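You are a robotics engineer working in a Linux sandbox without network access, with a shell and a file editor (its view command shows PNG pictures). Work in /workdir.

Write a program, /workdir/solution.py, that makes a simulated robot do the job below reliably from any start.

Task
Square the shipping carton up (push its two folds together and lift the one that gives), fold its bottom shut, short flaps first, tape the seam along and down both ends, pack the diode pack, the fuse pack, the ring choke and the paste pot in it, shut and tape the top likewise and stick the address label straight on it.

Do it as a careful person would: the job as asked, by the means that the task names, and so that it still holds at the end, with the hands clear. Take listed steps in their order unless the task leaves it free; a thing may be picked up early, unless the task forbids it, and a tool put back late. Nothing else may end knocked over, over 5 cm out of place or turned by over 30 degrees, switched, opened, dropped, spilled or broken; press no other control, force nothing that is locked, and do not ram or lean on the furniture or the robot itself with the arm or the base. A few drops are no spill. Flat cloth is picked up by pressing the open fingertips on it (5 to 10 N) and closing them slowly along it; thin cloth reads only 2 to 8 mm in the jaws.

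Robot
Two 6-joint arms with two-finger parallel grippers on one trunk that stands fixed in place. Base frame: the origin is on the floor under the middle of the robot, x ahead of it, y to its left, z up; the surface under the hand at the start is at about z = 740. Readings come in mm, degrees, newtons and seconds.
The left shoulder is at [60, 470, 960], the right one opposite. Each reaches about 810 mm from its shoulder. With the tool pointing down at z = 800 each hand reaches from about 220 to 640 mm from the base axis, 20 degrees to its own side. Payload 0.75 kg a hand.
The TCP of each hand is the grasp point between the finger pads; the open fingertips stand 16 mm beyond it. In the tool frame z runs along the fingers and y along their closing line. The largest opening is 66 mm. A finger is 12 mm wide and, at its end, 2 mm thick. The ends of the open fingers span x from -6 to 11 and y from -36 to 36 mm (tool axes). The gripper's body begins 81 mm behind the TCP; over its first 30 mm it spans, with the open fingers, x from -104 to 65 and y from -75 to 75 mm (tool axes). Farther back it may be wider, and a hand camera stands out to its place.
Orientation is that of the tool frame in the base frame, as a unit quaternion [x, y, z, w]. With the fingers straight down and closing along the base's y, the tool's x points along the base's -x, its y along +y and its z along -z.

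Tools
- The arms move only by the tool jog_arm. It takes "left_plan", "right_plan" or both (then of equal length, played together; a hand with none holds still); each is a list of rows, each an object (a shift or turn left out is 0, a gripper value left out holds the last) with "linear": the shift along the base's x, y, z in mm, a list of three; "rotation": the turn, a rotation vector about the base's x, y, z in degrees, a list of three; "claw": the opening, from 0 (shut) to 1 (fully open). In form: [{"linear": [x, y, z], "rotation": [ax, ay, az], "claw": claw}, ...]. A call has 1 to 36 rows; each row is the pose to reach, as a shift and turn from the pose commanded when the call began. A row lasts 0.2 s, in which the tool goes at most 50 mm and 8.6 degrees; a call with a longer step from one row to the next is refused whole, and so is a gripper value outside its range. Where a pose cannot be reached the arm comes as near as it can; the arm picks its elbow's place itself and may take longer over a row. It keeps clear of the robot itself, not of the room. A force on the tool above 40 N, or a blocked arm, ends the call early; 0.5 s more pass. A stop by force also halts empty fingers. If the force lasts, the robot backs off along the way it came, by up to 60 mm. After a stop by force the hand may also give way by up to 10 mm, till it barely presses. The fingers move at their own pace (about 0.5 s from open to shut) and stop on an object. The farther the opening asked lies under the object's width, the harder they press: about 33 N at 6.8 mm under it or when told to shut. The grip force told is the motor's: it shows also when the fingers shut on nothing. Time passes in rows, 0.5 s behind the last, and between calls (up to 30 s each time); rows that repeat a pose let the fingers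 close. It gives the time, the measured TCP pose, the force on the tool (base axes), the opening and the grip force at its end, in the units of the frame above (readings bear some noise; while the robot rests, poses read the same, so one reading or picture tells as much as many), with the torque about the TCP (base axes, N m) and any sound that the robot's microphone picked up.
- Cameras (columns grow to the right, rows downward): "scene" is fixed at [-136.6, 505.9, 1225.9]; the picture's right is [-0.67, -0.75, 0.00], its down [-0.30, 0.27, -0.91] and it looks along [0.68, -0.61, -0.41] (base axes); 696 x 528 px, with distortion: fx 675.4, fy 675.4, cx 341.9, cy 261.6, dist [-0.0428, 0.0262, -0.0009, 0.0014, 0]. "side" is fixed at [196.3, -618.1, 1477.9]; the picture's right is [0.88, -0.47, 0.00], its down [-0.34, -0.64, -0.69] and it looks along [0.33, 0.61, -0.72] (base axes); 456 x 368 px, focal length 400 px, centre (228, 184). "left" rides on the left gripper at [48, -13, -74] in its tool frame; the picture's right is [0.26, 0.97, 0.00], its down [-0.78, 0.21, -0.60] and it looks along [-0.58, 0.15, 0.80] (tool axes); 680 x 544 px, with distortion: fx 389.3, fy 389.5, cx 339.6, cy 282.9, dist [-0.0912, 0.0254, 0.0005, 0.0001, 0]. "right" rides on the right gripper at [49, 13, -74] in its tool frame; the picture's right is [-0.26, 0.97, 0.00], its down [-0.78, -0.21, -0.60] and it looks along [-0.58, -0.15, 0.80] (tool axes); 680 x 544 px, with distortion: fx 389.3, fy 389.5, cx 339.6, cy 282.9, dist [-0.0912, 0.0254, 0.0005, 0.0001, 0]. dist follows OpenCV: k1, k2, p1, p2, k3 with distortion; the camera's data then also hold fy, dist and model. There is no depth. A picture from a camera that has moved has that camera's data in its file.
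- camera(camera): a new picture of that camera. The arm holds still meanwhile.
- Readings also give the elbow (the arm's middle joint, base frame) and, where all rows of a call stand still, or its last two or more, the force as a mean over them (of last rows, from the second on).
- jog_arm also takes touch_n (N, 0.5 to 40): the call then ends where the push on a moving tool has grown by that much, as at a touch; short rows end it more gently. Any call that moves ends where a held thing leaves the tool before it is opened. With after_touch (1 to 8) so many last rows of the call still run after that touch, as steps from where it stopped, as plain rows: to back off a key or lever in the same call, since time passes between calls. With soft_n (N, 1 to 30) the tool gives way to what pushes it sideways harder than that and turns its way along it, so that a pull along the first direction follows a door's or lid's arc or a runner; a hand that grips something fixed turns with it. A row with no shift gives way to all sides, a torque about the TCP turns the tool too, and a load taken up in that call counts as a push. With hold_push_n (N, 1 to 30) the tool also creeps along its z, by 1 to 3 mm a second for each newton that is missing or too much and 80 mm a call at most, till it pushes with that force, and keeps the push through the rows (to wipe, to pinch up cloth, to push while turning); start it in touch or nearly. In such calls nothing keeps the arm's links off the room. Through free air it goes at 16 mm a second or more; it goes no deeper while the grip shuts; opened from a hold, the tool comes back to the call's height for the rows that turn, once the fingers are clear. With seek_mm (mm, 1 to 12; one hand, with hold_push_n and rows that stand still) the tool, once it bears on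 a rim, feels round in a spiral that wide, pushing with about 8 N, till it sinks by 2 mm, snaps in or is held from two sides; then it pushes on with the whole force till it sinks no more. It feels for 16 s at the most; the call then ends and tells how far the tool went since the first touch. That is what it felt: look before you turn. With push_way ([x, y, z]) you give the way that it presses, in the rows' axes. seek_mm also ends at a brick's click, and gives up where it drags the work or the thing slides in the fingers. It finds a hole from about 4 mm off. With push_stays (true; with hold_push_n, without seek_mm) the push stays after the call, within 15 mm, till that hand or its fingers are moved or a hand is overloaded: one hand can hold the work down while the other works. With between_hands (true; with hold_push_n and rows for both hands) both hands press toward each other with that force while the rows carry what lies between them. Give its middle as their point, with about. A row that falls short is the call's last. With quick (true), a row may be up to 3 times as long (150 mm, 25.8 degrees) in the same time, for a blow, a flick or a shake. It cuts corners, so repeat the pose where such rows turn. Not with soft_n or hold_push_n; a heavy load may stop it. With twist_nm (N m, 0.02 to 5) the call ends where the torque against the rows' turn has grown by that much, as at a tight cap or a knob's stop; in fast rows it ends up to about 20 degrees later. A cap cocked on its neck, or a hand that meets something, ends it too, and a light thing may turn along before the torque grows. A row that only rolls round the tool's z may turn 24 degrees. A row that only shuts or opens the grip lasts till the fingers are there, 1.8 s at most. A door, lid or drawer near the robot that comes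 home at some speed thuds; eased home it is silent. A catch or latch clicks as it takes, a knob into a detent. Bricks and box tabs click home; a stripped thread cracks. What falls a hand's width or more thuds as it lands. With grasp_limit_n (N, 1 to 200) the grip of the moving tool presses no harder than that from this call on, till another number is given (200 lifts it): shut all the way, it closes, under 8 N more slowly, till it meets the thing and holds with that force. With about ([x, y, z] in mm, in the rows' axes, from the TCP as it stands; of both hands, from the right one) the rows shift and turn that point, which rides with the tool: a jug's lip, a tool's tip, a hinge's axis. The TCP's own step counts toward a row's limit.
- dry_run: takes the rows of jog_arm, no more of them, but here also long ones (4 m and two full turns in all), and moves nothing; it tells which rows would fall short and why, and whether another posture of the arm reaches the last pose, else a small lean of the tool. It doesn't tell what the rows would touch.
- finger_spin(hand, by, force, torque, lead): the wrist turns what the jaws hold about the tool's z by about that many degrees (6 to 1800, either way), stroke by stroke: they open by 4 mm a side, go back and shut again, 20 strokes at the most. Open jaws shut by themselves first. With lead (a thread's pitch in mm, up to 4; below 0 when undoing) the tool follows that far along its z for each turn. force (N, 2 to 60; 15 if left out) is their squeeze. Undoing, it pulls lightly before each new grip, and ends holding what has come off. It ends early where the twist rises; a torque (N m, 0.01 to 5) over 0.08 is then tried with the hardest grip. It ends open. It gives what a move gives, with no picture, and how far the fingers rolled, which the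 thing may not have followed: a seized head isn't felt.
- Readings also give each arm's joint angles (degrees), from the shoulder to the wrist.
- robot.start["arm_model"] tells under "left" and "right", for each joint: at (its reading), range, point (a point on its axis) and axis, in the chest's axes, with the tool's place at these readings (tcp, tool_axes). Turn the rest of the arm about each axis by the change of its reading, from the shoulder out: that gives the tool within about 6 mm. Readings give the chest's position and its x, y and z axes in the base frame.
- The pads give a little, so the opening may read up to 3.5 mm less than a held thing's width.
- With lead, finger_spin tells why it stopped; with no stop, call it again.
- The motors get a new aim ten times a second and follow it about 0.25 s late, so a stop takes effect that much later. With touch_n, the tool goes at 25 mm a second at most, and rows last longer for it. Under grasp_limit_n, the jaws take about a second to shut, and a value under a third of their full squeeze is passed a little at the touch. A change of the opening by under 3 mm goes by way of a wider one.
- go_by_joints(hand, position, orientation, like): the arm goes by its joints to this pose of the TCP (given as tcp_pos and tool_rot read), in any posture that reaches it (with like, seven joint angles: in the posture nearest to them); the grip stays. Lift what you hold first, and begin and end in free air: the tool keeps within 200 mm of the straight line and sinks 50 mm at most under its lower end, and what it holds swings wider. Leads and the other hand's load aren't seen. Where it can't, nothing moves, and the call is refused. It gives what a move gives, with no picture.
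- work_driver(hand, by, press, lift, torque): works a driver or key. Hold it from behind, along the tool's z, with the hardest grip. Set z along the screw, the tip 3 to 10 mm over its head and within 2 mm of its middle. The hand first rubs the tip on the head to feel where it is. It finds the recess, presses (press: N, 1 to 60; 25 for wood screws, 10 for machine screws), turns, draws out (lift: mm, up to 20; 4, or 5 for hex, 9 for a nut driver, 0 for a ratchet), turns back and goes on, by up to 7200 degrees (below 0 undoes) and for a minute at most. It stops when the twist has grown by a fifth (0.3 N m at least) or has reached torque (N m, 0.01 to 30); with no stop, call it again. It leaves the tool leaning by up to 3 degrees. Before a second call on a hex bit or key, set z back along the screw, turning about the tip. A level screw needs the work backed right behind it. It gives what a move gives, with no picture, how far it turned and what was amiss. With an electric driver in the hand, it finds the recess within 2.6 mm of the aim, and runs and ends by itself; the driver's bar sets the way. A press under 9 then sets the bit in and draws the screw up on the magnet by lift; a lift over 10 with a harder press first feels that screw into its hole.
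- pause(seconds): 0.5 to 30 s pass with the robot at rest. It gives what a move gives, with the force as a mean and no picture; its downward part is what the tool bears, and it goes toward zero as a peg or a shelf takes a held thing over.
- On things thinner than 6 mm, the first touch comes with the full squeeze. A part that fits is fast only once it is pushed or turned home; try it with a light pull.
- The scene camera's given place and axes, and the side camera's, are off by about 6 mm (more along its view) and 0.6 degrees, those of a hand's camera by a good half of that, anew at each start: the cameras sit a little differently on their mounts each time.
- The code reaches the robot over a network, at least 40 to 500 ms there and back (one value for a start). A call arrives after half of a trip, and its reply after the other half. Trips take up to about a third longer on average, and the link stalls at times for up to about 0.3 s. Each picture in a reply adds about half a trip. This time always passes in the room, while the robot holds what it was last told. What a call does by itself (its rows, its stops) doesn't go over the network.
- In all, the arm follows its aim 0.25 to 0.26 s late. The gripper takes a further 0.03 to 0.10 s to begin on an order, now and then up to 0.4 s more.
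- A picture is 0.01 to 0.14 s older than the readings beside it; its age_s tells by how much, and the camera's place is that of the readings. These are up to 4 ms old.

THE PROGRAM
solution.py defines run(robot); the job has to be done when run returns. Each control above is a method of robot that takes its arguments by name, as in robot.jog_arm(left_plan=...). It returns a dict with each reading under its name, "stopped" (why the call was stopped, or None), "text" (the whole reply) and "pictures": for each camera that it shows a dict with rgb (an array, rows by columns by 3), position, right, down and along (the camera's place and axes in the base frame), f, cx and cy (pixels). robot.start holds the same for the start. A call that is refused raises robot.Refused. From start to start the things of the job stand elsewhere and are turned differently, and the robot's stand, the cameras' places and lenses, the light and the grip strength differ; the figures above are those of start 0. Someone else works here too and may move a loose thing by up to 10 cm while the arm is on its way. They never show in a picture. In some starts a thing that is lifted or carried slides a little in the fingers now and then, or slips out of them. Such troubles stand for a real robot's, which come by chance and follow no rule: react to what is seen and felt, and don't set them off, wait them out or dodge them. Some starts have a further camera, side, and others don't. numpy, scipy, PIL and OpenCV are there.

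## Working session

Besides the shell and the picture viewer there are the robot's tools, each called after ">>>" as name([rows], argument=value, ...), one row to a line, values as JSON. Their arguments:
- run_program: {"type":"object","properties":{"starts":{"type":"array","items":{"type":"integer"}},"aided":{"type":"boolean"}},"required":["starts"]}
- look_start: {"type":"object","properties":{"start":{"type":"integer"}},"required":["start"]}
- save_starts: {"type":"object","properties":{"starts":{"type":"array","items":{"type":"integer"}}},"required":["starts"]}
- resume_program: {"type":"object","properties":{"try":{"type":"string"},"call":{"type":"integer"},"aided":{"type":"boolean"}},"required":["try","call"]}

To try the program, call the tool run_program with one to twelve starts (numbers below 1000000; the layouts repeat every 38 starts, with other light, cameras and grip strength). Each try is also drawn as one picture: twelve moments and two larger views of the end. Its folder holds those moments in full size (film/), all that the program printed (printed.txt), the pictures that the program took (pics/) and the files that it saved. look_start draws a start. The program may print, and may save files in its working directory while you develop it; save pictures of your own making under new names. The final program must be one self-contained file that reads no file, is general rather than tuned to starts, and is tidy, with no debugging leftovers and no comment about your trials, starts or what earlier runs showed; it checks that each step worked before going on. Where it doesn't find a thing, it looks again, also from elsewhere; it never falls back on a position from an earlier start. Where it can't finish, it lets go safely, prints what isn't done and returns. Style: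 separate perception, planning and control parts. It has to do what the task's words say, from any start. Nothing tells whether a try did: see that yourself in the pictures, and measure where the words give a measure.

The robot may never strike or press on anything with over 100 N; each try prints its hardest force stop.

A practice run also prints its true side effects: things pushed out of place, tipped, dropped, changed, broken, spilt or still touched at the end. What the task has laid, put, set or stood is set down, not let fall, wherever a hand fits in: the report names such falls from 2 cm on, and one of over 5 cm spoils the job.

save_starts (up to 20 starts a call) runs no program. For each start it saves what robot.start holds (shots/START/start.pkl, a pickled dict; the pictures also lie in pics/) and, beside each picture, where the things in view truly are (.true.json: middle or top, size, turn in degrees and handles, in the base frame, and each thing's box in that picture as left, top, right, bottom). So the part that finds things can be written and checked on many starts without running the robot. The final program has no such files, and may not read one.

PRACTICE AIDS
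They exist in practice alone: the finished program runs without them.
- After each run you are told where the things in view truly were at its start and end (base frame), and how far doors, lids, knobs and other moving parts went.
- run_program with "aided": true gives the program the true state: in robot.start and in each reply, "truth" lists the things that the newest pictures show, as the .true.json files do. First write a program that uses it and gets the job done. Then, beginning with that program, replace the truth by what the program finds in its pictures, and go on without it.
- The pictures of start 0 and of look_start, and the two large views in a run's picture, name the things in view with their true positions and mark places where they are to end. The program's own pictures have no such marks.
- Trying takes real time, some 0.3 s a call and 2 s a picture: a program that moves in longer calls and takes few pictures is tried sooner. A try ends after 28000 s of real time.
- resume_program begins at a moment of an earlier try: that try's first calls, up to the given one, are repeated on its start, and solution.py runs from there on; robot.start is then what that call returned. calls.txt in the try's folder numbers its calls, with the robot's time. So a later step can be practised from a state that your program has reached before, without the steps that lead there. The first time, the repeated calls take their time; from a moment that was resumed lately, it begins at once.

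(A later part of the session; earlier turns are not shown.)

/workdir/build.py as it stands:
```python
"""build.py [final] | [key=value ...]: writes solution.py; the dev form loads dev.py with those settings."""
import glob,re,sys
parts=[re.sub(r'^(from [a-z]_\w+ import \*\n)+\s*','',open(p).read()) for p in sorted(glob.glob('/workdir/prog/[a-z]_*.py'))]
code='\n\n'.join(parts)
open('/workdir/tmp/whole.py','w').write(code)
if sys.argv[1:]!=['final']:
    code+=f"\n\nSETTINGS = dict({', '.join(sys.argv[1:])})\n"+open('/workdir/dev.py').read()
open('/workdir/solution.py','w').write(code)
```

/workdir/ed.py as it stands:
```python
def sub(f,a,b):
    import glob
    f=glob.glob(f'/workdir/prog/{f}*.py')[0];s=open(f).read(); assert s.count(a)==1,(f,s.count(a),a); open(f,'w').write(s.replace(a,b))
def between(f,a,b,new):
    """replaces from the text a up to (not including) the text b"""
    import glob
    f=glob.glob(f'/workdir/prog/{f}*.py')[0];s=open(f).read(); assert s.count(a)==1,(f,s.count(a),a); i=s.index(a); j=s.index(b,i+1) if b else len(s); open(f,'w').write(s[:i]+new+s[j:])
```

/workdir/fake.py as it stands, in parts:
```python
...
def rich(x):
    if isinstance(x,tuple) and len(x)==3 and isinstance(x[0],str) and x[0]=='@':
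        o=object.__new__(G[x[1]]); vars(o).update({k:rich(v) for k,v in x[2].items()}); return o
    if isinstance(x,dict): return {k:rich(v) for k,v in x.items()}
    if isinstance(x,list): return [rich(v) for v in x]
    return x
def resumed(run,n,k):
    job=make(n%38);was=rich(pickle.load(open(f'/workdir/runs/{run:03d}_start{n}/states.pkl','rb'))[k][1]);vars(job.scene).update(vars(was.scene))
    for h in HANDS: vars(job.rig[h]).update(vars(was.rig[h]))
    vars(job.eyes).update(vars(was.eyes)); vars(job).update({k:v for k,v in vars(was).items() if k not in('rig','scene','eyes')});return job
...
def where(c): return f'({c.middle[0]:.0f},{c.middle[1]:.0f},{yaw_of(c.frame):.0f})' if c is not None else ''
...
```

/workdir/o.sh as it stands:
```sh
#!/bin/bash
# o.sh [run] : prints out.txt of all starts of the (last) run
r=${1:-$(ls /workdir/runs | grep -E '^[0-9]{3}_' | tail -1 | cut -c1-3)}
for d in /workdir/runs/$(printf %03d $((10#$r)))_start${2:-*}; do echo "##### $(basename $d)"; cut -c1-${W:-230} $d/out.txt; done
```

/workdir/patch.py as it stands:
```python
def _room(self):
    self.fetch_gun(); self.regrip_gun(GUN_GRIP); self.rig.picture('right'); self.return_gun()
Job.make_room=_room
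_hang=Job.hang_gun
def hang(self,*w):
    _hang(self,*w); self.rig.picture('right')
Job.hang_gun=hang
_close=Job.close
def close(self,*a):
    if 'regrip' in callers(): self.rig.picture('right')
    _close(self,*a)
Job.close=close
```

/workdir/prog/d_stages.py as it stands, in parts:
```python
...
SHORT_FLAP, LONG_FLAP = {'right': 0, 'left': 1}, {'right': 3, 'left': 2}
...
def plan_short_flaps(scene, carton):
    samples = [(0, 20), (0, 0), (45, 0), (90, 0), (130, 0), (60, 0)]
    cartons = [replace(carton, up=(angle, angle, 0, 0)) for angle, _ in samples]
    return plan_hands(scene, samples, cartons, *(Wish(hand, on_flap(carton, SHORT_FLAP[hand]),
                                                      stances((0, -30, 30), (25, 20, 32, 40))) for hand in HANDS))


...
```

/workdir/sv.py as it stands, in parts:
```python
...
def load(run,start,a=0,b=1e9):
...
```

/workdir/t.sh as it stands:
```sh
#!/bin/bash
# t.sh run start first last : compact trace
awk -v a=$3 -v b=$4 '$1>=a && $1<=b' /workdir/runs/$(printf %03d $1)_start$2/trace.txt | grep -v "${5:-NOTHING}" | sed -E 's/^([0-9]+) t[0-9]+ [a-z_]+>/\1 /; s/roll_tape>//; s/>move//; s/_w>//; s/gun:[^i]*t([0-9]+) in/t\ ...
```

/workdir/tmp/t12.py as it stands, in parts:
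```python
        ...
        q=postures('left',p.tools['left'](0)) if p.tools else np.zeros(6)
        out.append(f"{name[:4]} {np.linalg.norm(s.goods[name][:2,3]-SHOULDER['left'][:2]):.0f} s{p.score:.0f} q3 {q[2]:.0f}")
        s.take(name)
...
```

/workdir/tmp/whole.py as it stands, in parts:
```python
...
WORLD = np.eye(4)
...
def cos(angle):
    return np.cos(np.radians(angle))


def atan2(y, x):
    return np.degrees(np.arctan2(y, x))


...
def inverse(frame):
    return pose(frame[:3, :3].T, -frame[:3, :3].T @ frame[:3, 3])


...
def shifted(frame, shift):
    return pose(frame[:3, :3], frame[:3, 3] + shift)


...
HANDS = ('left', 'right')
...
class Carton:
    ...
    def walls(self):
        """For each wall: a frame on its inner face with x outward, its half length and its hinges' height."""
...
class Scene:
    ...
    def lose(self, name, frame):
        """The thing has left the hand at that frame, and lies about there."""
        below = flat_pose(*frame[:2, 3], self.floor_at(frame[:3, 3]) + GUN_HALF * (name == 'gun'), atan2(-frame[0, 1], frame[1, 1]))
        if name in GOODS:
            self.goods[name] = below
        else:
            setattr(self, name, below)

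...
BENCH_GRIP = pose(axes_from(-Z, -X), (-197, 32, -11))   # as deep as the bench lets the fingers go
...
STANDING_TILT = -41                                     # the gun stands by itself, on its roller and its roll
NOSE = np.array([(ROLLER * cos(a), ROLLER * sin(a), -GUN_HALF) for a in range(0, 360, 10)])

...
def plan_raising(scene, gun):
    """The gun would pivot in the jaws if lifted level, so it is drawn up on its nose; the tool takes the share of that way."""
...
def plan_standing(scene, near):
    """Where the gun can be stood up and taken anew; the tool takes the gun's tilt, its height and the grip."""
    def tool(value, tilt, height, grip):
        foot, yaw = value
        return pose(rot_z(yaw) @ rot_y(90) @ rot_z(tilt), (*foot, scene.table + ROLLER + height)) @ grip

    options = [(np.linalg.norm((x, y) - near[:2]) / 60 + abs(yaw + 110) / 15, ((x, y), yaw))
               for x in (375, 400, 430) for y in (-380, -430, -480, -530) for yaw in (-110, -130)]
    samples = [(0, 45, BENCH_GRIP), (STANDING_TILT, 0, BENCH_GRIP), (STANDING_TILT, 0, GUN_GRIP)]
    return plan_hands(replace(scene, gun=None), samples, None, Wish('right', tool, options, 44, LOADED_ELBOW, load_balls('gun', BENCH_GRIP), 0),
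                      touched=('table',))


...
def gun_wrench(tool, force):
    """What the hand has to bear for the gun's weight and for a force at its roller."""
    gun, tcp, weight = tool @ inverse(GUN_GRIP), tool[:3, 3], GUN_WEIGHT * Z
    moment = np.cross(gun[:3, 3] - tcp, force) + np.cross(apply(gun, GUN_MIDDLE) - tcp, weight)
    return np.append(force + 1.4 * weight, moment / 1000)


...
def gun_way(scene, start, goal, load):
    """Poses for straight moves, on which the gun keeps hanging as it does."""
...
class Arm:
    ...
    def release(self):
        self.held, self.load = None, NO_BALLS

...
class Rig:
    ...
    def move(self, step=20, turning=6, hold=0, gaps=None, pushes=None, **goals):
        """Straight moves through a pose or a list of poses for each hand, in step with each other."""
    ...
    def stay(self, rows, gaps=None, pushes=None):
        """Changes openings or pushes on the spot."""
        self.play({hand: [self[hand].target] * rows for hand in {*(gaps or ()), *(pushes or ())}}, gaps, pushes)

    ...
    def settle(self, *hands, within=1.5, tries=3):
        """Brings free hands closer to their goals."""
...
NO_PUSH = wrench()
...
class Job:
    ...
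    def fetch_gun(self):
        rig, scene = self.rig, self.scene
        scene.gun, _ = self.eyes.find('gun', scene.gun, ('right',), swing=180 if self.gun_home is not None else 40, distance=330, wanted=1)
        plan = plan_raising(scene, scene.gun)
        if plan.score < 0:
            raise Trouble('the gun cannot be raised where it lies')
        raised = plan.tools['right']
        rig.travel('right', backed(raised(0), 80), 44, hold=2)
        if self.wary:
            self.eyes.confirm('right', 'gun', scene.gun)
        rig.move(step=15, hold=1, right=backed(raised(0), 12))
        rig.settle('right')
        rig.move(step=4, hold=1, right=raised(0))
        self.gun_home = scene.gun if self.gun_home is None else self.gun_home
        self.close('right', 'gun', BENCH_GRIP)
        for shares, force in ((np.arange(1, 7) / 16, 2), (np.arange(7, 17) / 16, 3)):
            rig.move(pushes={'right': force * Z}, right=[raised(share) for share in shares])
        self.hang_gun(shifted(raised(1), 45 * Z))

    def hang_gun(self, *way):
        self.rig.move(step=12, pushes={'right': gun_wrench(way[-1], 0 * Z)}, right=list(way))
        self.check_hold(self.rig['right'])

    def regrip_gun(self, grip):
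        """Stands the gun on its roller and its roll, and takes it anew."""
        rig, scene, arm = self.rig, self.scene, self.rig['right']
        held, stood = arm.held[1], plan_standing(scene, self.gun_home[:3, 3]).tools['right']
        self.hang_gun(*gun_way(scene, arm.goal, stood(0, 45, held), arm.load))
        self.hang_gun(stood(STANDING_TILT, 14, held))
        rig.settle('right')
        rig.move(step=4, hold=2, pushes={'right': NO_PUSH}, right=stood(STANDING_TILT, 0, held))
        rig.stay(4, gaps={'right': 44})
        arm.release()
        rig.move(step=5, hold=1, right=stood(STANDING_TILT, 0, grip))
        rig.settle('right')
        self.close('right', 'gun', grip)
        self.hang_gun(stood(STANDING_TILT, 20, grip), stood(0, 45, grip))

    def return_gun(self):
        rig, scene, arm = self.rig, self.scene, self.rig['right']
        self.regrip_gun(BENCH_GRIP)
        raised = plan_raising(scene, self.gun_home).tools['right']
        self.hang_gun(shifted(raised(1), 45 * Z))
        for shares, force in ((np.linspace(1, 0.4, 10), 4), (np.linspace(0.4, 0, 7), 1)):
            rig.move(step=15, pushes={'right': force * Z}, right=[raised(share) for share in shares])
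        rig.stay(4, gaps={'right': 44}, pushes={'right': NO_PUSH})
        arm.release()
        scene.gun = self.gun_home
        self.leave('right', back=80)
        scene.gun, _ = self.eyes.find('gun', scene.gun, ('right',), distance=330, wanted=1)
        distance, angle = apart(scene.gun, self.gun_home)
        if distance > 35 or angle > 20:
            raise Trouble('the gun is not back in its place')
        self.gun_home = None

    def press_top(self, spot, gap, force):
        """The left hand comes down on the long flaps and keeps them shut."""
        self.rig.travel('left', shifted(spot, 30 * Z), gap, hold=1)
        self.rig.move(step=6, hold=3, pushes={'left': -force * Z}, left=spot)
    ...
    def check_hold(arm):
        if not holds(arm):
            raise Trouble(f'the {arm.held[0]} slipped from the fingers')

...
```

View /workdir/tmp/a.png

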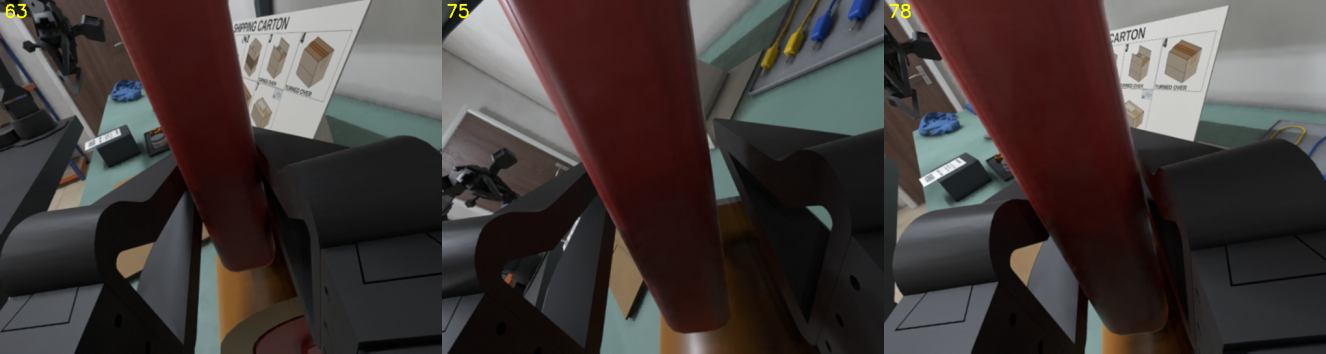

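```bash
cd /workdir; rm patch.py; cat > tmp/e1.py <<'E'
from ed import *
between('f_',"    def regrip_gun(self, grip):","        rig.stay(4, gaps={'right': 44}, pushes={'right': NO_PUSH})",'''    def regrip_gun(self, grip):
        """Stands the gun on its roller and its roll, and takes it anew. If it has slid in the jaws, it meets the bench early."""
        rig, scene, arm = self.rig, self.scene, self.rig['right']
        held, stood = arm.held[1], plan_standing(scene, self.gun_home[:3, 3]).tools['right']
        self.hang_gun(*gun_way(scene, arm.goal, stood(0, HANGING, held), arm.load))
        for height in (58, 43, 28, 14, 0):
            goal = stood(STANDING_TILT, height, held)
            rig.move(step=8 if height else 4, hold=2, pushes={'right': gun_wrench(goal, 0 * Z) * (height > 0)}, right=goal)
            early = (arm.tool - goal)[2, 3]
            if early > 7:
                break
        slid = (height + early) / cos(STANDING_TILT) if early > 7 else 0
        if slid:
            rig.move(step=4, hold=2, pushes={'right': NO_PUSH}, right=shifted(goal, early * Z))
        self.check_hold(arm)
        rig.stay(4, gaps={'right': 44})
        arm.release()
        standing = stood(STANDING_TILT, 0, WORLD)
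        standing = shifted(standing, slid * standing[:3, 0] * (1, 1, 0))
        scene.lose('gun', standing)
        rig.move(step=5, hold=1, right=standing @ grip)
        rig.settle('right')
        self.close('right', 'gun', grip)
        self.hang_gun(shifted(standing @ grip, 20 * Z), stood(0, HANGING, grip))

    def return_gun(self):
        rig, scene, arm = self.rig, self.scene, self.rig['right']
        raised = plan_raising(scene, self.gun_home).tools['right']
        upright = np.degrees(np.arccos(-arm.goal[2, 2])) / 90
        if upright > 0.9:
            self.regrip_gun(BENCH_GRIP)
            self.hang_gun(shifted(raised(1), HANGING * Z))
        for shares, force in ((np.linspace(1, 0.4, 10), 4), (np.linspace(0.4, 0, 7), 1)):
            rig.move(step=15, pushes={'right': force * Z}, right=[raised(share * min(upright, 1)) for share in shares])
''')
sub('f_',"self.hang_gun(shifted(raised(1), 45 * Z))\n\n    def hang","self.hang_gun(shifted(raised(1), HANGING * Z))\n\n    def hang")
sub('d_s',"NOSE = np.array","HANGING = 65                                            # the roller's height above the bench while the gun is carried\nNOSE = np.array")
sub('d_s',"[(0, 45, BENCH_GRIP), (STANDING_TILT, 0, BENCH_GRIP)","[(0, HANGING, BENCH_GRIP), (STANDING_TILT, 0, BENCH_GRIP)")
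E
./py tmp/e1.py; W=200 ./o.sh 72 5 | sed -n '/== 4/,$p' | head -24; ./t.sh 72 5 205 226 settle;  W=200 ./o.sh 72 14 | sed -n '/== 4/,$p' | head -16; ./t.sh 72 14 180 193 settle
```

```text
== 4 squaring the carton call 152 t0 real 677
169   see mine[ 481 -149  744]y-78 sk90 up[0 0 0 0] -> mine[ 485 -131  744]y-79 sk94 up[0 0 0 0] | true lbf=3 c[ 483 -133  742]y-79t0
== 5 standing the carton up call 169 t0 real 753
169   draw [ 429. -123.] -79
182   see mine[ 360 -141  858]y-79 sk94 up[0 0 0 0] -> mine[ 357 -131  858]y-79 sk90 up[0 0 0 0] | true lbf=3 c[ 355 -132  856]y-80t90
== 6 folding the short bottom flaps call 182 t0 real 812
200   see mine[ 357 -132  858]y-79 sk90 up[73 73  0  0] -> mine[ 360 -130  858]y-80 sk90 up[92 42  0  0] | true lbf=64 rbf=76 c[ 357 -129  856]y-81t90
== 7 folding the long bottom flaps call 200 t0 real 892
200   draw [ 458. -156.] -10
213   see mine[ 446 -227  858]y-10 sk90 up[73 73  0  0] -> mine[ 446 -225  858]y-11 sk90 up[73 73  0  0] | true lbf=64 rbf=76 c[ 443 -226  856]y-11t90
TROUBLE the short flaps do not go down @ 226 fold_long_flaps>wedge_short_flaps>_t
234   see mine[ 446 -225  858]y-11 sk90 up[73 73  0  0] -> mine[ 440 -231  858]y-21 sk90 up[73 73  0  0] | true lbf=57 rbf=76 c[ 435 -232  856]y-20t90
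234   draw [ 432. -168.] -5
250   see mine[ 426 -239  858]y-5 sk90 up[73 73  0  0] -> mine[ 425 -237  858]y-6 sk90 up[73 73  0  0] | true lbf=57 rbf=76 c[ 422 -239  856]y-6t90
TROUBLE the short flaps do not go down @ 264 fold_long_flaps>wedge_short_flaps>_t
271   see mine[ 425 -237  858]y-6 sk90 up[73 73  0  0] -> mine[ 427 -235  858]y-6 sk90 up[73 73 -2  0] | true bbf=-2 lbf=54 rbf=70 c[ 423 -236  856]y-6t90
TROUBLE the short flaps do not go down @ 285 fold_long_flaps>wedge_short_flaps>_t
292   see mine[ 427 -235  858]y-6 sk90 up[73 73 -2  0] -> mine[ 429 -232  858]y-6 sk90 up[73 73 -2  0] | true bbf=-2 lbf=51 lw=86 rbf=65 c[ 425 -232  856]y-6t90
TROUBLE the short flaps do not go down @ 305 fold_long_flaps>wedge_short_flaps>_t
312   see mine[ 429 -232  858]y-6 sk90 up[73 73 -2  0] -> mine[ 432 -226  858]y-6 sk90 up[73 73 -2  0] | true bbf=-2 lbf=51 lw=86 rbf=61 c[ 428 -227  856]y-6t90
312   draw [ 440. -143.] -6
325   see mine[ 432 -214  858]y-6 sk90 up[73 73 -2  0] -> mine[ 432 -214  858]y-7 sk90 up[73 73 -2  0] | true bbf=-2 lbf=51 rbf=61 c[ 428 -215  856]y-7t90
TROUBLE the short flaps do not go down @ 339 fold_long_flaps>wedge_short_flaps>_t
339 FAILED ("Trouble(Trouble('the short flaps do not go down'))", ['attempt'])
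205 bring>draw>stay |r [359 -127 942] e[0 0 0] F[2 1 7] g2.5/33 lbf=64 rbf=76 c[358 -129 856]y-81t90 
206 bring>draw |r [441 -227 943] e[-1 -1 -1] F[-11 -5 -4] g2.5/33 lbf=64 rbf=76 c[441 -228 858]y-11t90 
207 bring>draw |r [443 -226 942] e[0 0 -1] F[-2 0 5] g2.5/33 lbf=64 rbf=76 c[443 -226 857]y-11t90 
208 bring>draw>stay |r [442 -226 941] e[0 1 -2] F[-2 -1 2] g26.3/0 lbf=64 rbf=76 c[443 -226 856]y-11t90 
209 bring>draw>leave |r [440 -227 989] e[-3 -1 1] F[1 1 -6] g26.3/0 lbf=64 rbf=76 c[443 -226 856]y-11t90 
210 bring>see>see_carton>look>travel |l [344 6 1107] e[-1 1 -1] F[-4 12 -4] g65.8/0 lbf=64 rbf=76 c[443 -226 856]y-11t90 
212 bring>see>see_carton>look>travel |r [309 -274 1118] e[-3 1 0] F[5 4 6] g66.0/0 lbf=64 rbf=76 c[443 -226 856]y-11t90 
214 travel |r [456 -185 987] e[1 0 -1] F[-10 -6 -4] g46.1/0 lbf=64 rbf=76 c[443 -226 856]y-11t90 
215 approach>travel |l [466 -4 957] e[0 1 0] F[-1 2 3] g65.8/0 lbf=64 rbf=76 c[443 -226 856]y-11t90 
217 approach |l [473 -38 927] e[-1 1 -1] F[-9 8 1] g65.8/0 lbf=64 rbf=76 c[443 -226 856]y-11t90 
218 wedge_short_flaps |r [456 -173 905] e[0 1 0] F[1 0 4] g46.1/0 lbf=64 rbf=76 c[443 -226 856]y-11t90 
219 wedge_short_flaps>stay |r [456 -172 906] e[0 2 1] F[1 0 9] g49.8/0 lbf=63 rbf=74 c[443 -226 856]y-11t90 
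220 wedge_short_flaps |r [457 -170 904] e[1 4 6] F[4 3 17] g48.2/0 btf=3 lbf=66 rbf=76 c[443 -225 856]y-11t90 
221 wedge_short_flaps |r [458 -170 901] e[1 4 9] F[7 5 21] g46.2/0 btf=3 lbf=69 rbf=79 c[443 -225 856]y-11t90 
222 wedge_short_flaps |r [458 -170 899] e[1 4 13] F[4 2 24] g45.1/0 btf=3 lbf=71 rbf=80 c[443 -225 856]y-11t90 
223 wedge_short_flaps |r [458 -170 897] e[2 4 16] F[2 0 26] g43.9/0 btf=3 lbf=72 rbf=82 c[443 -224 856]y-11t90 
224 wedge_short_flaps |r [459 -170 895] e[2 4 15] F[0 -1 27] g43.2/0 btf=3 lbf=74 rbf=83 c[443 -224 856]y-11t90 
225 wedge_short_flaps |r [459 -170 892] e[2 4 12] F[2 2 25] g41.7/0 btf=3 lbf=76 rbf=86 c[443 -224 856]y-11t90 
226 wedge_short_flaps |r [457 -174 879] e[0 0 -2] F[3 2 16] g39.6/0 rbf=97 c[440 -228 856]y-11t90 
== 4 squaring the carton call 114 t0 real 589
130   see mine[462 -71 743]y-113 sk90 up[0 0 0 0] -> mine[471 -61 743]y-109 sk92 up[0 0 0 0] | true  c[472 -57 742]y-109t0
== 5 standing the carton up call 130 t0 real 671
130   draw [383. -92.] -109
143   see mine[314 -71 856]y-109 sk92 up[0 0 0 0] -> mine[300 -68 856]y-100 sk83 up[0 0 0 0] | true lw=83 c[300 -65 856]y-100t90
== 6 folding the short bottom flaps call 143 t0 real 776
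164   see mine[298 -77 856]y-100 sk90 up[73 73  0  0] -> mine[304 -76 856]y-100 sk90 up[64 78  0  0] | true bbf=-2 fbf=-2 lbf=65 rbf=75 c[304 -68 856]y-100t90
== 7 folding the long bottom flaps call 164 t0 real 858
164   draw [ 408. -146.] 0
177   see mine[ 408 -218  856]y-0 sk90 up[73 73  0  0] -> mine[ 406 -217  856]y-1 sk90 up[73 73  0  0] | true lbf=65 rbf=75 c[ 405 -214  856]y0t90
TROUBLE the short flaps do not go down @ 193 fold_long_flaps>wedge_short_flaps>_t
201   see mine[ 406 -217  856]y-1 sk90 up[73 73  0  0] -> mine[ 394 -221  856]y-9 sk90 up[73 73  0  0] | true lbf=58 rbf=75 c[ 394 -217  856]y-8t90
201   draw [ 396. -134.] 0
214   see mine[ 396 -206  856]y0 sk90 up[73 73  0  0] -> mine[ 398 -206  856]y-1 sk90 up[73 73  0  0] | true lbf=58 rbf=75 c[ 398 -202  856]y0t90
TROUBLE the short flaps do not go down @ 230 fold_long_flaps>wedge_short_flaps>_t
237   see mine[ 398 -206  856]y-1 sk90 up[73 73  0  0] -> mine[ 404 -205  856]y-2 sk90 up[73 73 -5  0] | true bbf=-2 lbf=54 rbf=69 c[ 403 -199  856]y0t90
181 approach |l [403 -28 928] e[-3 -2 -1] F[-8 9 -1] g65.6/0 lbf=65 rbf=75 c[405 -214 856]y0t90 
185 wedge_short_flaps |r [407 -165 903] e[0 0 0] F[1 1 5] g46.0/0 lbf=65 rbf=75 c[405 -214 856]y0t90 
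186 wedge_short_flaps>stay |r [408 -165 904] e[0 0 1] F[0 -1 9] g49.8/0 lbf=64 rbf=74 c[406 -213 856]y0t90 
187 wedge_short_flaps |r [408 -164 901] e[0 1 5] F[-4 -4 13] g47.7/0 btf=2 lbf=66 rbf=76 c[406 -212 856]y0t90 
188 wedge_short_flaps |r [408 -163 898] e[1 2 9] F[0 0 22] g46.1/0 btf=3 ftf=-2 lbf=69 rbf=79 c[406 -211 856]y0t90 
189 wedge_short_flaps |r [409 -161 897] e[1 4 13] F[0 0 27] g44.7/0 btf=4 ftf=-3 lbf=71 rbf=80 c[406 -210 856]y0t90 
190 wedge_short_flaps |r [409 -160 895] e[2 4 15] F[-3 -3 26] g43.6/0 btf=4 ftf=-3 lbf=73 rbf=82 c[406 -209 856]y0t90 
191 wedge_short_flaps |r [409 -160 891] e[2 4 13] F[1 1 27] g41.9/0 btf=5 ftf=-3 lbf=76 rbf=84 c[406 -209 856]y0t90 
192 wedge_short_flaps |r [407 -166 877] e[0 -1 -1] F[4 3 16] g40.0/0 rbf=96 c[403 -214 856]y-1t90 
193 wedge_short_flaps |r [407 -167 876] e[0 -2 -2] F[0 -1 16] g39.6/0 rbf=97 c[403 -215 856]y-1t90 
```

```bash
cd /workdir; ./t.sh 72 5 186 196 settle;echo; ./t.sh 72 14 150 160 settle; echo; grep fold_short runs/072_start0/trace.txt | sed -n 6,14p | cut -c1-220; grep -n "def plan_short_flaps" -B32 -A18 prog/d_stages.py; grep -n "def wedge_depth" -A32 prog/d_stages.py; grep -h "lbf=\|ltf=" runs/07[12]_*/out.txt | grep "up\[73 73  0  0\] -> " | sed -E 's/.*true //; s/ c\[.*//' | sort | uniq -c | sort -k1nr | head -40 | tr '\n' ';'
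```

```text
187 approach |l [405 6 950] e[1 -1 0] F[-7 7 0] g0.0/23 |r [450 -243 950] e[-1 1 0] F[3 0 4] g0.2/26 lbf=3 c[355 -132 856]y-80t90 
188 move |l [408 -12 949] e[1 2 -1] F[-8 10 -2] g0.0/24 |r [449 -225 949] e[1 -1 -1] F[-9 -4 0] g0.2/26 lbf=3 c[355 -132 856]y-80t90 
189 move |l [417 -35 944] e[5 5 -2] F[-10 15 1] g0.0/23 |r [449 -208 945] e[6 -11 -1] F[-8 -9 1] g0.2/26 lbf=29 rbf=18 c[357 -129 856]y-80t90 
190 move |l [421 -54 927] e[5 6 -2] F[-9 14 2] g0.0/23 |r [445 -183 928] e[6 -7 -1] F[2 -3 7] g0.2/25 lbf=58 rbf=55 c[357 -129 856]y-81t90 
191 move |l [422 -64 907] e[5 5 0] F[-7 10 3] g0.0/23 |r [443 -174 906] e[5 -7 0] F[3 -2 8] g0.2/27 lbf=86 c[356 -129 856]y-81t90 
192 move |l [418 -66 885] e[2 0 3] F[0 -2 7] g0.0/23 |r [440 -172 881] e[2 -2 0] F[3 2 6] g0.2/26 lbf=111 rbf=118 c[356 -129 856]y-81t90 
193 move |l [418 -64 887] e[3 -7 21] F[11 -17 8] g0.0/23 |r [442 -172 873] e[2 8 8] F[3 6 17] g0.2/26 lbf=109 rbf=126 c[358 -128 856]y-80t90 
195 move |l [415 -60 926] e[-1 1 -3] F[11 -13 -3] g0.0/23 |r [437 -175 926] e[-1 1 -2] F[0 1 -6] g0.2/26 lbf=64 rbf=76 c[357 -129 856]y-81t90 
196 leave |l [409 -21 973] e[0 2 -2] F[10 -12 -1] g0.0/23 |r [444 -200 982] e[1 1 -1] F[0 1 -5] g0.2/26 lbf=64 rbf=76 c[357 -129 856]y-81t90 

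152 move |l [388 17 945] e[0 2 -3] F[-10 8 -1] g0.0/26 |r [349 -195 949] e[0 0 1] F[-7 -6 -1] g0.1/25 lw=83 c[300 -65 856]y-100t90 
153 move |l [388 -4 941] e[7 7 -3] F[-8 13 1] g0.0/25 |r [359 -175 945] e[2 -6 1] F[-7 -10 1] g0.1/24 lbf=26 lw=83 rbf=24 c[304 -66 856]y-99t90 
154 move |l [384 -22 927] e[10 8 0] F[-8 13 4] g0.0/26 |r [365 -154 928] e[2 -5 1] F[-8 -11 3] g0.1/25 bbf=-4 fbf=-3 lbf=53 lw=85 rbf=56 c[304 -68 856]y-100t90 
155 move |l [383 -31 904] e[11 8 -1] F[5 0 8] g0.0/27 |r [366 -143 904] e[0 -2 1] F[0 0 7] g0.1/24 bbf=-2 fbf=-2 c[304 -70 856]y-100t90 
156 move |l [373 -39 883] e[0 -2 3] F[6 -7 13] g0.0/25 |r [367 -143 882] e[2 0 2] F[2 2 7] g0.1/24 bbf=-2 fbf=-2 lbf=111 rbf=115 c[305 -70 856]y-100t90 
157 move |l [373 -39 884] e[-3 -12 21] F[7 -11 21] g0.0/25 |r [365 -147 874] e[3 6 10] F[5 7 15] g0.1/25 bbf=-2 fbf=-2 lbf=110 rbf=126 c[306 -70 856]y-100t90 
159 move |l [372 -30 922] e[-3 0 -6] F[4 -4 -5] g0.0/26 |r [363 -148 929] e[-1 1 3] F[4 3 -5] g0.1/24 bbf=-2 fbf=-2 lbf=68 rbf=75 c[304 -68 856]y-100t90 
160 leave |l [383 5 967] e[-3 -1 -6] F[13 -12 -2] g0.0/25 |r [353 -172 986] e[-3 0 4] F[0 0 -6] g0.1/25 bbf=-2 fbf=-2 lbf=65 rbf=75 c[304 -68 856]y-100t90 

199 t510 fold_short_flaps>move |l [383 56 948] e[-2 -1 0] F[-8 8 -1] g0.1/26 |r [462 -143 949] e[-1 0 1] F[-11 -7  0] g0.1/24  c[353 -74 856]y-70t90 
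200 t511 fold_short_flaps>move |l [395 35 944] e[1 3 -1] F[-9 13 0] g0.1/26 |r [462 -129 945] e[ 9 -12  0] F[-8 -11  0] g0.1/24 lbf=25 rbf=18 c[356 -76 856]y-70t90 
201 t512 fold_short_flaps>move |l [402 13 925] e[1 2 -1] F[-8 13 1] g0.1/26 |r [454 -105 928] e[8 -8 1] F[3 -2 7] g0.1/24 lbf=58 rbf=54 c[356 -76 856]y-70t90 
202 t514 fold_short_flaps>move |l [405  5 904] e[0 1 0] F[1 -1 8] g0.1/26 |r [449 -97 905] e[7 -8 2] F[4 -1 6] g0.1/24 rbf=86 c[355 -77 856]y-70t90 
203 t516 fold_short_flaps>move |l [403  6 880] e[0 0 1] F[1 -3 7] g0.1/26 |r [444 -96 880] e[0 -3 0] F[2 2 6] g0.1/24 lbf=116 rbf=117 c[355 -77 856]y-70t90 
204 t517 fold_short_flaps>move |l [402  9 874] e[2 -6 10] F[12 -18  4] g0.1/26 |r [446 -97 872] e[-1 5 9] F[4 7 15] g0.1/24 lbf=125 rbf=126 c[355 -76 856]y-70t90 
206 t532 fold_short_flaps>move |l [400 11 923] e[-1 0 -4] F[ 9 -10 -3] g0.1/26 |r [446 -97 925] e[0 0 -2] F[3 3 -4] g0.1/24 lbf=74 rbf=75 c[355 -76 856]y-70t90 
207 t534 fold_short_flaps>leave>move |l [390 36 977] e[-2 1 -5] F[3 -4 -5] g0.1/26 |r [454 -124 979] e[0 -2 -2] F[3 2 -4] g0.1/24 lbf=74 rbf=75 c[355 -76 856]y-70t90 
208 t539 fold_short_flaps>see>see_carton>look>travel |l [313 111 1115] e[-2 -1 -2] F[1 -2 -4] g65.9/0 lbf=74 rbf=75 c[355 -76 856]y-70t90 
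441-    way = carry_way(scene, start, goal)
442-    return passage(scene, way[1::2]), way
443-
444-
445-def reaching_scores(scene, start, goal):
446-    """How safely the carton gets from one place to another."""
447-    if goal is not start and start.pinchable:
448-        score, way = best_way(scene, start, goal)
449-        yield score
450-        yield plan_pinch(scene, way).score
451-    elif goal is not start and start.skew > 45:
452-        yield plan_carry(scene, start, goal).score
453-    elif goal is not start:
454-        yield best_slide(scene, start, goal)[0]
455-
456-
457-# ---- Folding. Flap 0 or 3 is the right hand's, flap 1 or 2 the left's.
458-
459-SHORT_FLAP, LONG_FLAP = {'right': 0, 'left': 1}, {'right': 3, 'left': 2}
460-
461-
462-def on_flap(carton, index, radius=50):
463-    """The fingertip on the outside of a flap at any angle; the stance's azimuth counts from the wall's normal."""
464-    level = carton.walls()[index][0][:3, :3]
465-    hinged = functools.cache(functools.partial(carton.flap, index))
466-
467-    def tool(stance, angle, out):
468-        flap = hinged(angle)
469-        return touching(level @ stance, apply(flap, (BOARD + out, 0, radius)), flap[:3, 0])
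470-    return tool
471-
472-
473:def plan_short_flaps(scene, carton):
474-    samples = [(0, 20), (0, 0), (45, 0), (90, 0), (130, 0), (60, 0)]
475-    cartons = [replace(carton, up=(angle, angle, 0, 0)) for angle, _ in samples]
476-    return plan_hands(scene, samples, cartons, *(Wish(hand, on_flap(carton, SHORT_FLAP[hand]),
477-                                                      stances((0, -30, 30), (25, 20, 32, 40))) for hand in HANDS))
478-
479-
480-def short_flap_scores(scene, carton):
481-    yield room_score(scene, carton)
482-    yield plan_short_flaps(scene, carton).score
483-
484-
485-def astride_hinge(carton, index):
486-    """Open jaws, one above the other: the upper fingertip folds the flap, and the lower one ends up bracing the wall."""
487-    level = carton.walls()[index][0][:3, :3]
488-    hinged = functools.cache(functools.partial(carton.flap, index))
489-
490-    def tool(stance, angle, out, *_):
491-        flap, span = hinged(angle), -np.sign(stance[2, 1]) * FULL_GAP * stance[:, 1]
     14 ltf=79 rtf=70;     11 lbf=68 rbf=75;     10 lbf=65 rbf=75;      6 lbf=75 rbf=75;      6 ltf=79 rtf=69;      5 ltf=76 rtf=68;      4 lbf=75 rbf=71;      4 ltf=76 rtf=70;      3 lbf=65 rbf=76;      3 ltf=76 rtf=69;      2 bbf=-2 fbf=-2 lbf=68 rbf=75;      2 lbf=57 rbf=76;      2 lbf=58 rbf=75;      2 lbf=64 rbf=76;      2 lbf=74 rbf=75;      2 ltf=79 rtf=68;      2 ltf=80 rtf=68;      1 bbf=-2 fbf=-2 lbf=65 rbf=75;      1 bbf=-2 lbf=54 rbf=69;      1 bbf=-2 lbf=54 rbf=70;      1 bbf=-2 lbf=68 rbf=75;      1 fbf=-2 lbf=66 rbf=75;      1 lbf=64 rbf=75;      1 lbf=71 rbf=75;      1 lbf=72 rbf=75;      1 ltf=80 rtf=65;
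```

```bash
cd /workdir; python build.py final; grep -n "^def leaning" -A10 prog/*.py | cut -c1-170; grep -n "^def touching" -A12 prog/*.py| cut -c1-170; grep -n "^def finger_balls" -B1 -A12 prog/*.py| cut -c1-170;  sed -n 485,512p prog/d_stages.py; cat > tmp/w2.py <<'E'
from fake import *
import re
for run,n,k in [(72,s,6) for s in (5,14,0,2,4,7,9,10,11,17,18,24)]:
    job=resumed(run,n,k); sc=job.scene
    was=rich(pickle.load(open(f'/workdir/runs/{run:03d}_start{n}/states.pkl','rb'))[k+1][1]).scene.carton
    c=replace(was,up=(0,0,0,0))
    p=plan_short_flaps(sc,c)
    t=[l for l in open(f'/workdir/runs/{run:03d}_start{n}/out.txt') if 'lbf' in l and 'up[73 73  0  0] ->' in l]
    out=[]
    for h in HANDS:
        T=inverse(c.walls()[SHORT_FLAP[h]][0])@p.tools[h](130,0)
        out.append(f"{h} lean {np.degrees(np.arccos(-T[2,2])):.0f} az {atan2(-T[1,2],-T[0,2]):.0f} x{T[:3,0].round(1)} y{T[:3,1].round(1)}")
    print(n,where(c),f'{p.score:.0f}',*out,re.findall(r'lbf=\d+ rbf=\d+',t[0]) if t else '')
E
./py tmp/w2.py
```

```text
prog/a_geometry.py:94:def leaning(azimuth, lean, roll):
prog/a_geometry.py-95-    """Tool axes: fingers down, the wrist leaning toward the azimuth; at roll 0 the camera is below."""
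prog/a_geometry.py-96-    return rot_z(azimuth) @ rot_y(lean) @ np.diag([1.0, -1.0, -1.0]) @ rot_z(roll)
prog/a_geometry.py-97-
prog/a_geometry.py-98-
prog/a_geometry.py-99-def pose(rotation=None, position=(0, 0, 0)):
prog/a_geometry.py-100-    matrix = np.eye(4)
prog/a_geometry.py-101-    if rotation is not None:
prog/a_geometry.py-102-        matrix[:3, :3] = rotation
prog/a_geometry.py-103-    matrix[:3, 3] = position
prog/a_geometry.py-104-    return matrix
prog/a_geometry.py:207:def touching(rotation, point, normal, gap=0.0):
prog/a_geometry.py-208-    """Tool pose whose foremost fingertip corner lies in the face through point with that normal."""
prog/a_geometry.py-209-    local = rotation.T @ normal
prog/a_geometry.py-210-    lead = 5 * abs(local[0]) + (gap / 2 + 2) * abs(local[1])
prog/a_geometry.py-211-    return with_tip_at(rotation, point + lead * normal)
prog/b_models.py-35-@functools.cache
prog/b_models.py:36:def finger_balls(gap):
prog/b_models.py-37-    slices = ((13, -3, 9, 4), (6, -4, 10, 6), (-2, -6, 11, 9), (-12, -9, 14, 13), (-25, -14, 18, 18),
prog/b_models.py-38-              (-42, -18, 22, 22), (-64, -25, 29, 27))
prog/b_models.py-39-    return np.vstack([balls_in((low, side * (gap + thick) / 2, z), (high, side * (gap + thick) / 2, z), max(thick / 2, 3))
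prog/b_models.py-40-                      for z, low, high, thick in slices for side in (-1, 1)])
prog/b_models.py-41-
prog/b_models.py-42-
prog/b_models.py-43-def wedge_depth(width, gap):
prog/b_models.py-44-    """How far behind their tips the tapering fingers, at that opening, fill a slot of that width."""
prog/b_models.py-45-    return np.interp((width - gap) / 2, (2, 8, 16, 22), (0, 16, 36, 56))
prog/b_models.py-46-
prog/b_models.py-47-
prog/b_models.py-48-@functools.cache
def astride_hinge(carton, index):
    """Open jaws, one above the other: the upper fingertip folds the flap, and the lower one ends up bracing the wall."""
    level = carton.walls()[index][0][:3, :3]
    hinged = functools.cache(functools.partial(carton.flap, index))

    def tool(stance, angle, out, *_):
        flap, span = hinged(angle), -np.sign(stance[2, 1]) * FULL_GAP * stance[:, 1]
        radius = min((span[0] - BOARD * (1 - cos(angle)) - 1) / max(sin(angle), 0.1), 50)
        return shifted(touching(level @ stance, apply(flap, (BOARD + out, 0, radius)), flap[:3, 0]), level @ span / 2)
    return tool


def plan_first_long_flap(scene, carton):
    """The right fingers, spread, hold both short flaps down while the left hand folds its long flap."""
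    def spreader(stance, angle, out, height):
        return carton.frame @ with_tip_at(stance, np.array([0, -20 - sin(8) * max(height - 47, 0), height]))

    samples = [(0, 20, 130), (0, 0, 22), (45, 0, 22), (90, 0, 22), (90, 0, 130)]
    return plan_hands(scene, samples, None, Wish('right', spreader, stances((-90,), (8,), (180,)), 50, standoff=0),
                      Wish('left', astride_hinge(carton, LONG_FLAP['left']), stances((10, -5, 25), (44, 38, 50), (-90, 90)), FULL_GAP))


def plan_second_long_flap(scene, carton, left):
    """The right hand folds its long flap while the left, at the pose left, keeps the other one down."""
    samples = [(0, 20), (0, 0), (45, 0), (90, 0), (45, 0)]
    cartons = [replace(carton, up=(90, 90, 90, angle)) for angle, _ in samples]
    return plan_hands(scene, samples, cartons, Wish('left', lambda *_: left, [(0, None)], standoff=0),
                      Wish('right', on_flap(carton, LONG_FLAP['right'], 56), stances((0, -25, 25), (35, 28, 42))))
5 (430,-117,-80) 15 left lean 40 az -0 x[-0.4  0.9  0.3] y[ 0.7  0.5 -0.6] right lean 25 az -0 x[-0.5 -0.9  0.2] y[-0.8  0.5  0.4] ['lbf=64 rbf=76']
14 (375,-89,-100) 16 left lean 32 az 0 x[-0.4  0.9  0.3] y[ 0.7  0.5 -0.5] right lean 25 az 0 x[-0.5 -0.9  0.2] y[-0.8  0.5  0.4] ['lbf=65 rbf=75']
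0 (425,-45,-68) 18 left lean 25 az 0 x[-0.5  0.9  0.2] y[ 0.8  0.5 -0.4] right lean 25 az 0 x[-0.5 -0.9  0.2] y[-0.8  0.5  0.4] ['lbf=74 rbf=75']
2 (421,0,-69) 15 left lean 25 az -0 x[-0.5  0.9  0.2] y[ 0.8  0.5 -0.4] right lean 32 az -0 x[-0.4 -0.9  0.3] y[-0.7  0.5  0.5] ['lbf=75 rbf=71']
4 (327,-202,-85) 13 left lean 40 az 0 x[ 0. -1. -0.] y[-0.8 -0.   0.6] right lean 25 az 0 x[-0.5 -0.9  0.2] y[-0.8  0.5  0.4] ['lbf=68 rbf=75']
7 (434,-11,-89) 18 left lean 25 az 0 x[-0.5  0.9  0.2] y[ 0.8  0.5 -0.4] right lean 25 az 0 x[-0.5 -0.9  0.2] y[-0.8  0.5  0.4] ['lbf=75 rbf=75']
9 (435,-34,-70) 16 left lean 25 az -0 x[-0.5  0.9  0.2] y[ 0.8  0.5 -0.4] right lean 32 az -0 x[-0.4 -0.9  0.3] y[-0.7  0.5  0.5] ['lbf=75 rbf=71']
10 (444,-13,-89) 18 left lean 25 az -0 x[-0.5  0.9  0.2] y[ 0.8  0.5 -0.4] right lean 25 az -0 x[-0.5 -0.9  0.2] y[-0.8  0.5  0.4] ['lbf=75 rbf=75']
11 (435,-48,-80) 18 left lean 25 az 0 x[-0.5  0.9  0.2] y[ 0.8  0.5 -0.4] right lean 25 az 0 x[-0.5 -0.9  0.2] y[-0.8  0.5  0.4] ['lbf=75 rbf=75']
17 (356,-178,-90) 13 left lean 40 az 0 x[ 0. -1. -0.] y[-0.8 -0.   0.6] right lean 25 az 0 x[-0.5 -0.9  0.2] y[-0.8  0.5  0.4] ['lbf=68 rbf=75']
18 (387,-166,-80) 15 left lean 40 az 0 x[-0.4  0.9  0.3] y[ 0.7  0.5 -0.6] right lean 25 az -0 x[-0.5 -0.9  0.2] y[-0.8  0.5  0.4] ['lbf=68 rbf=75']
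24 (313,-185,-84) 15 left lean 40 az 0 x[-0.4  0.9  0.3] y[ 0.7  0.5 -0.6] right lean 25 az 0 x[-0.5 -0.9  0.2] y[-0.8  0.5  0.4] ['lbf=68 rbf=75']
```

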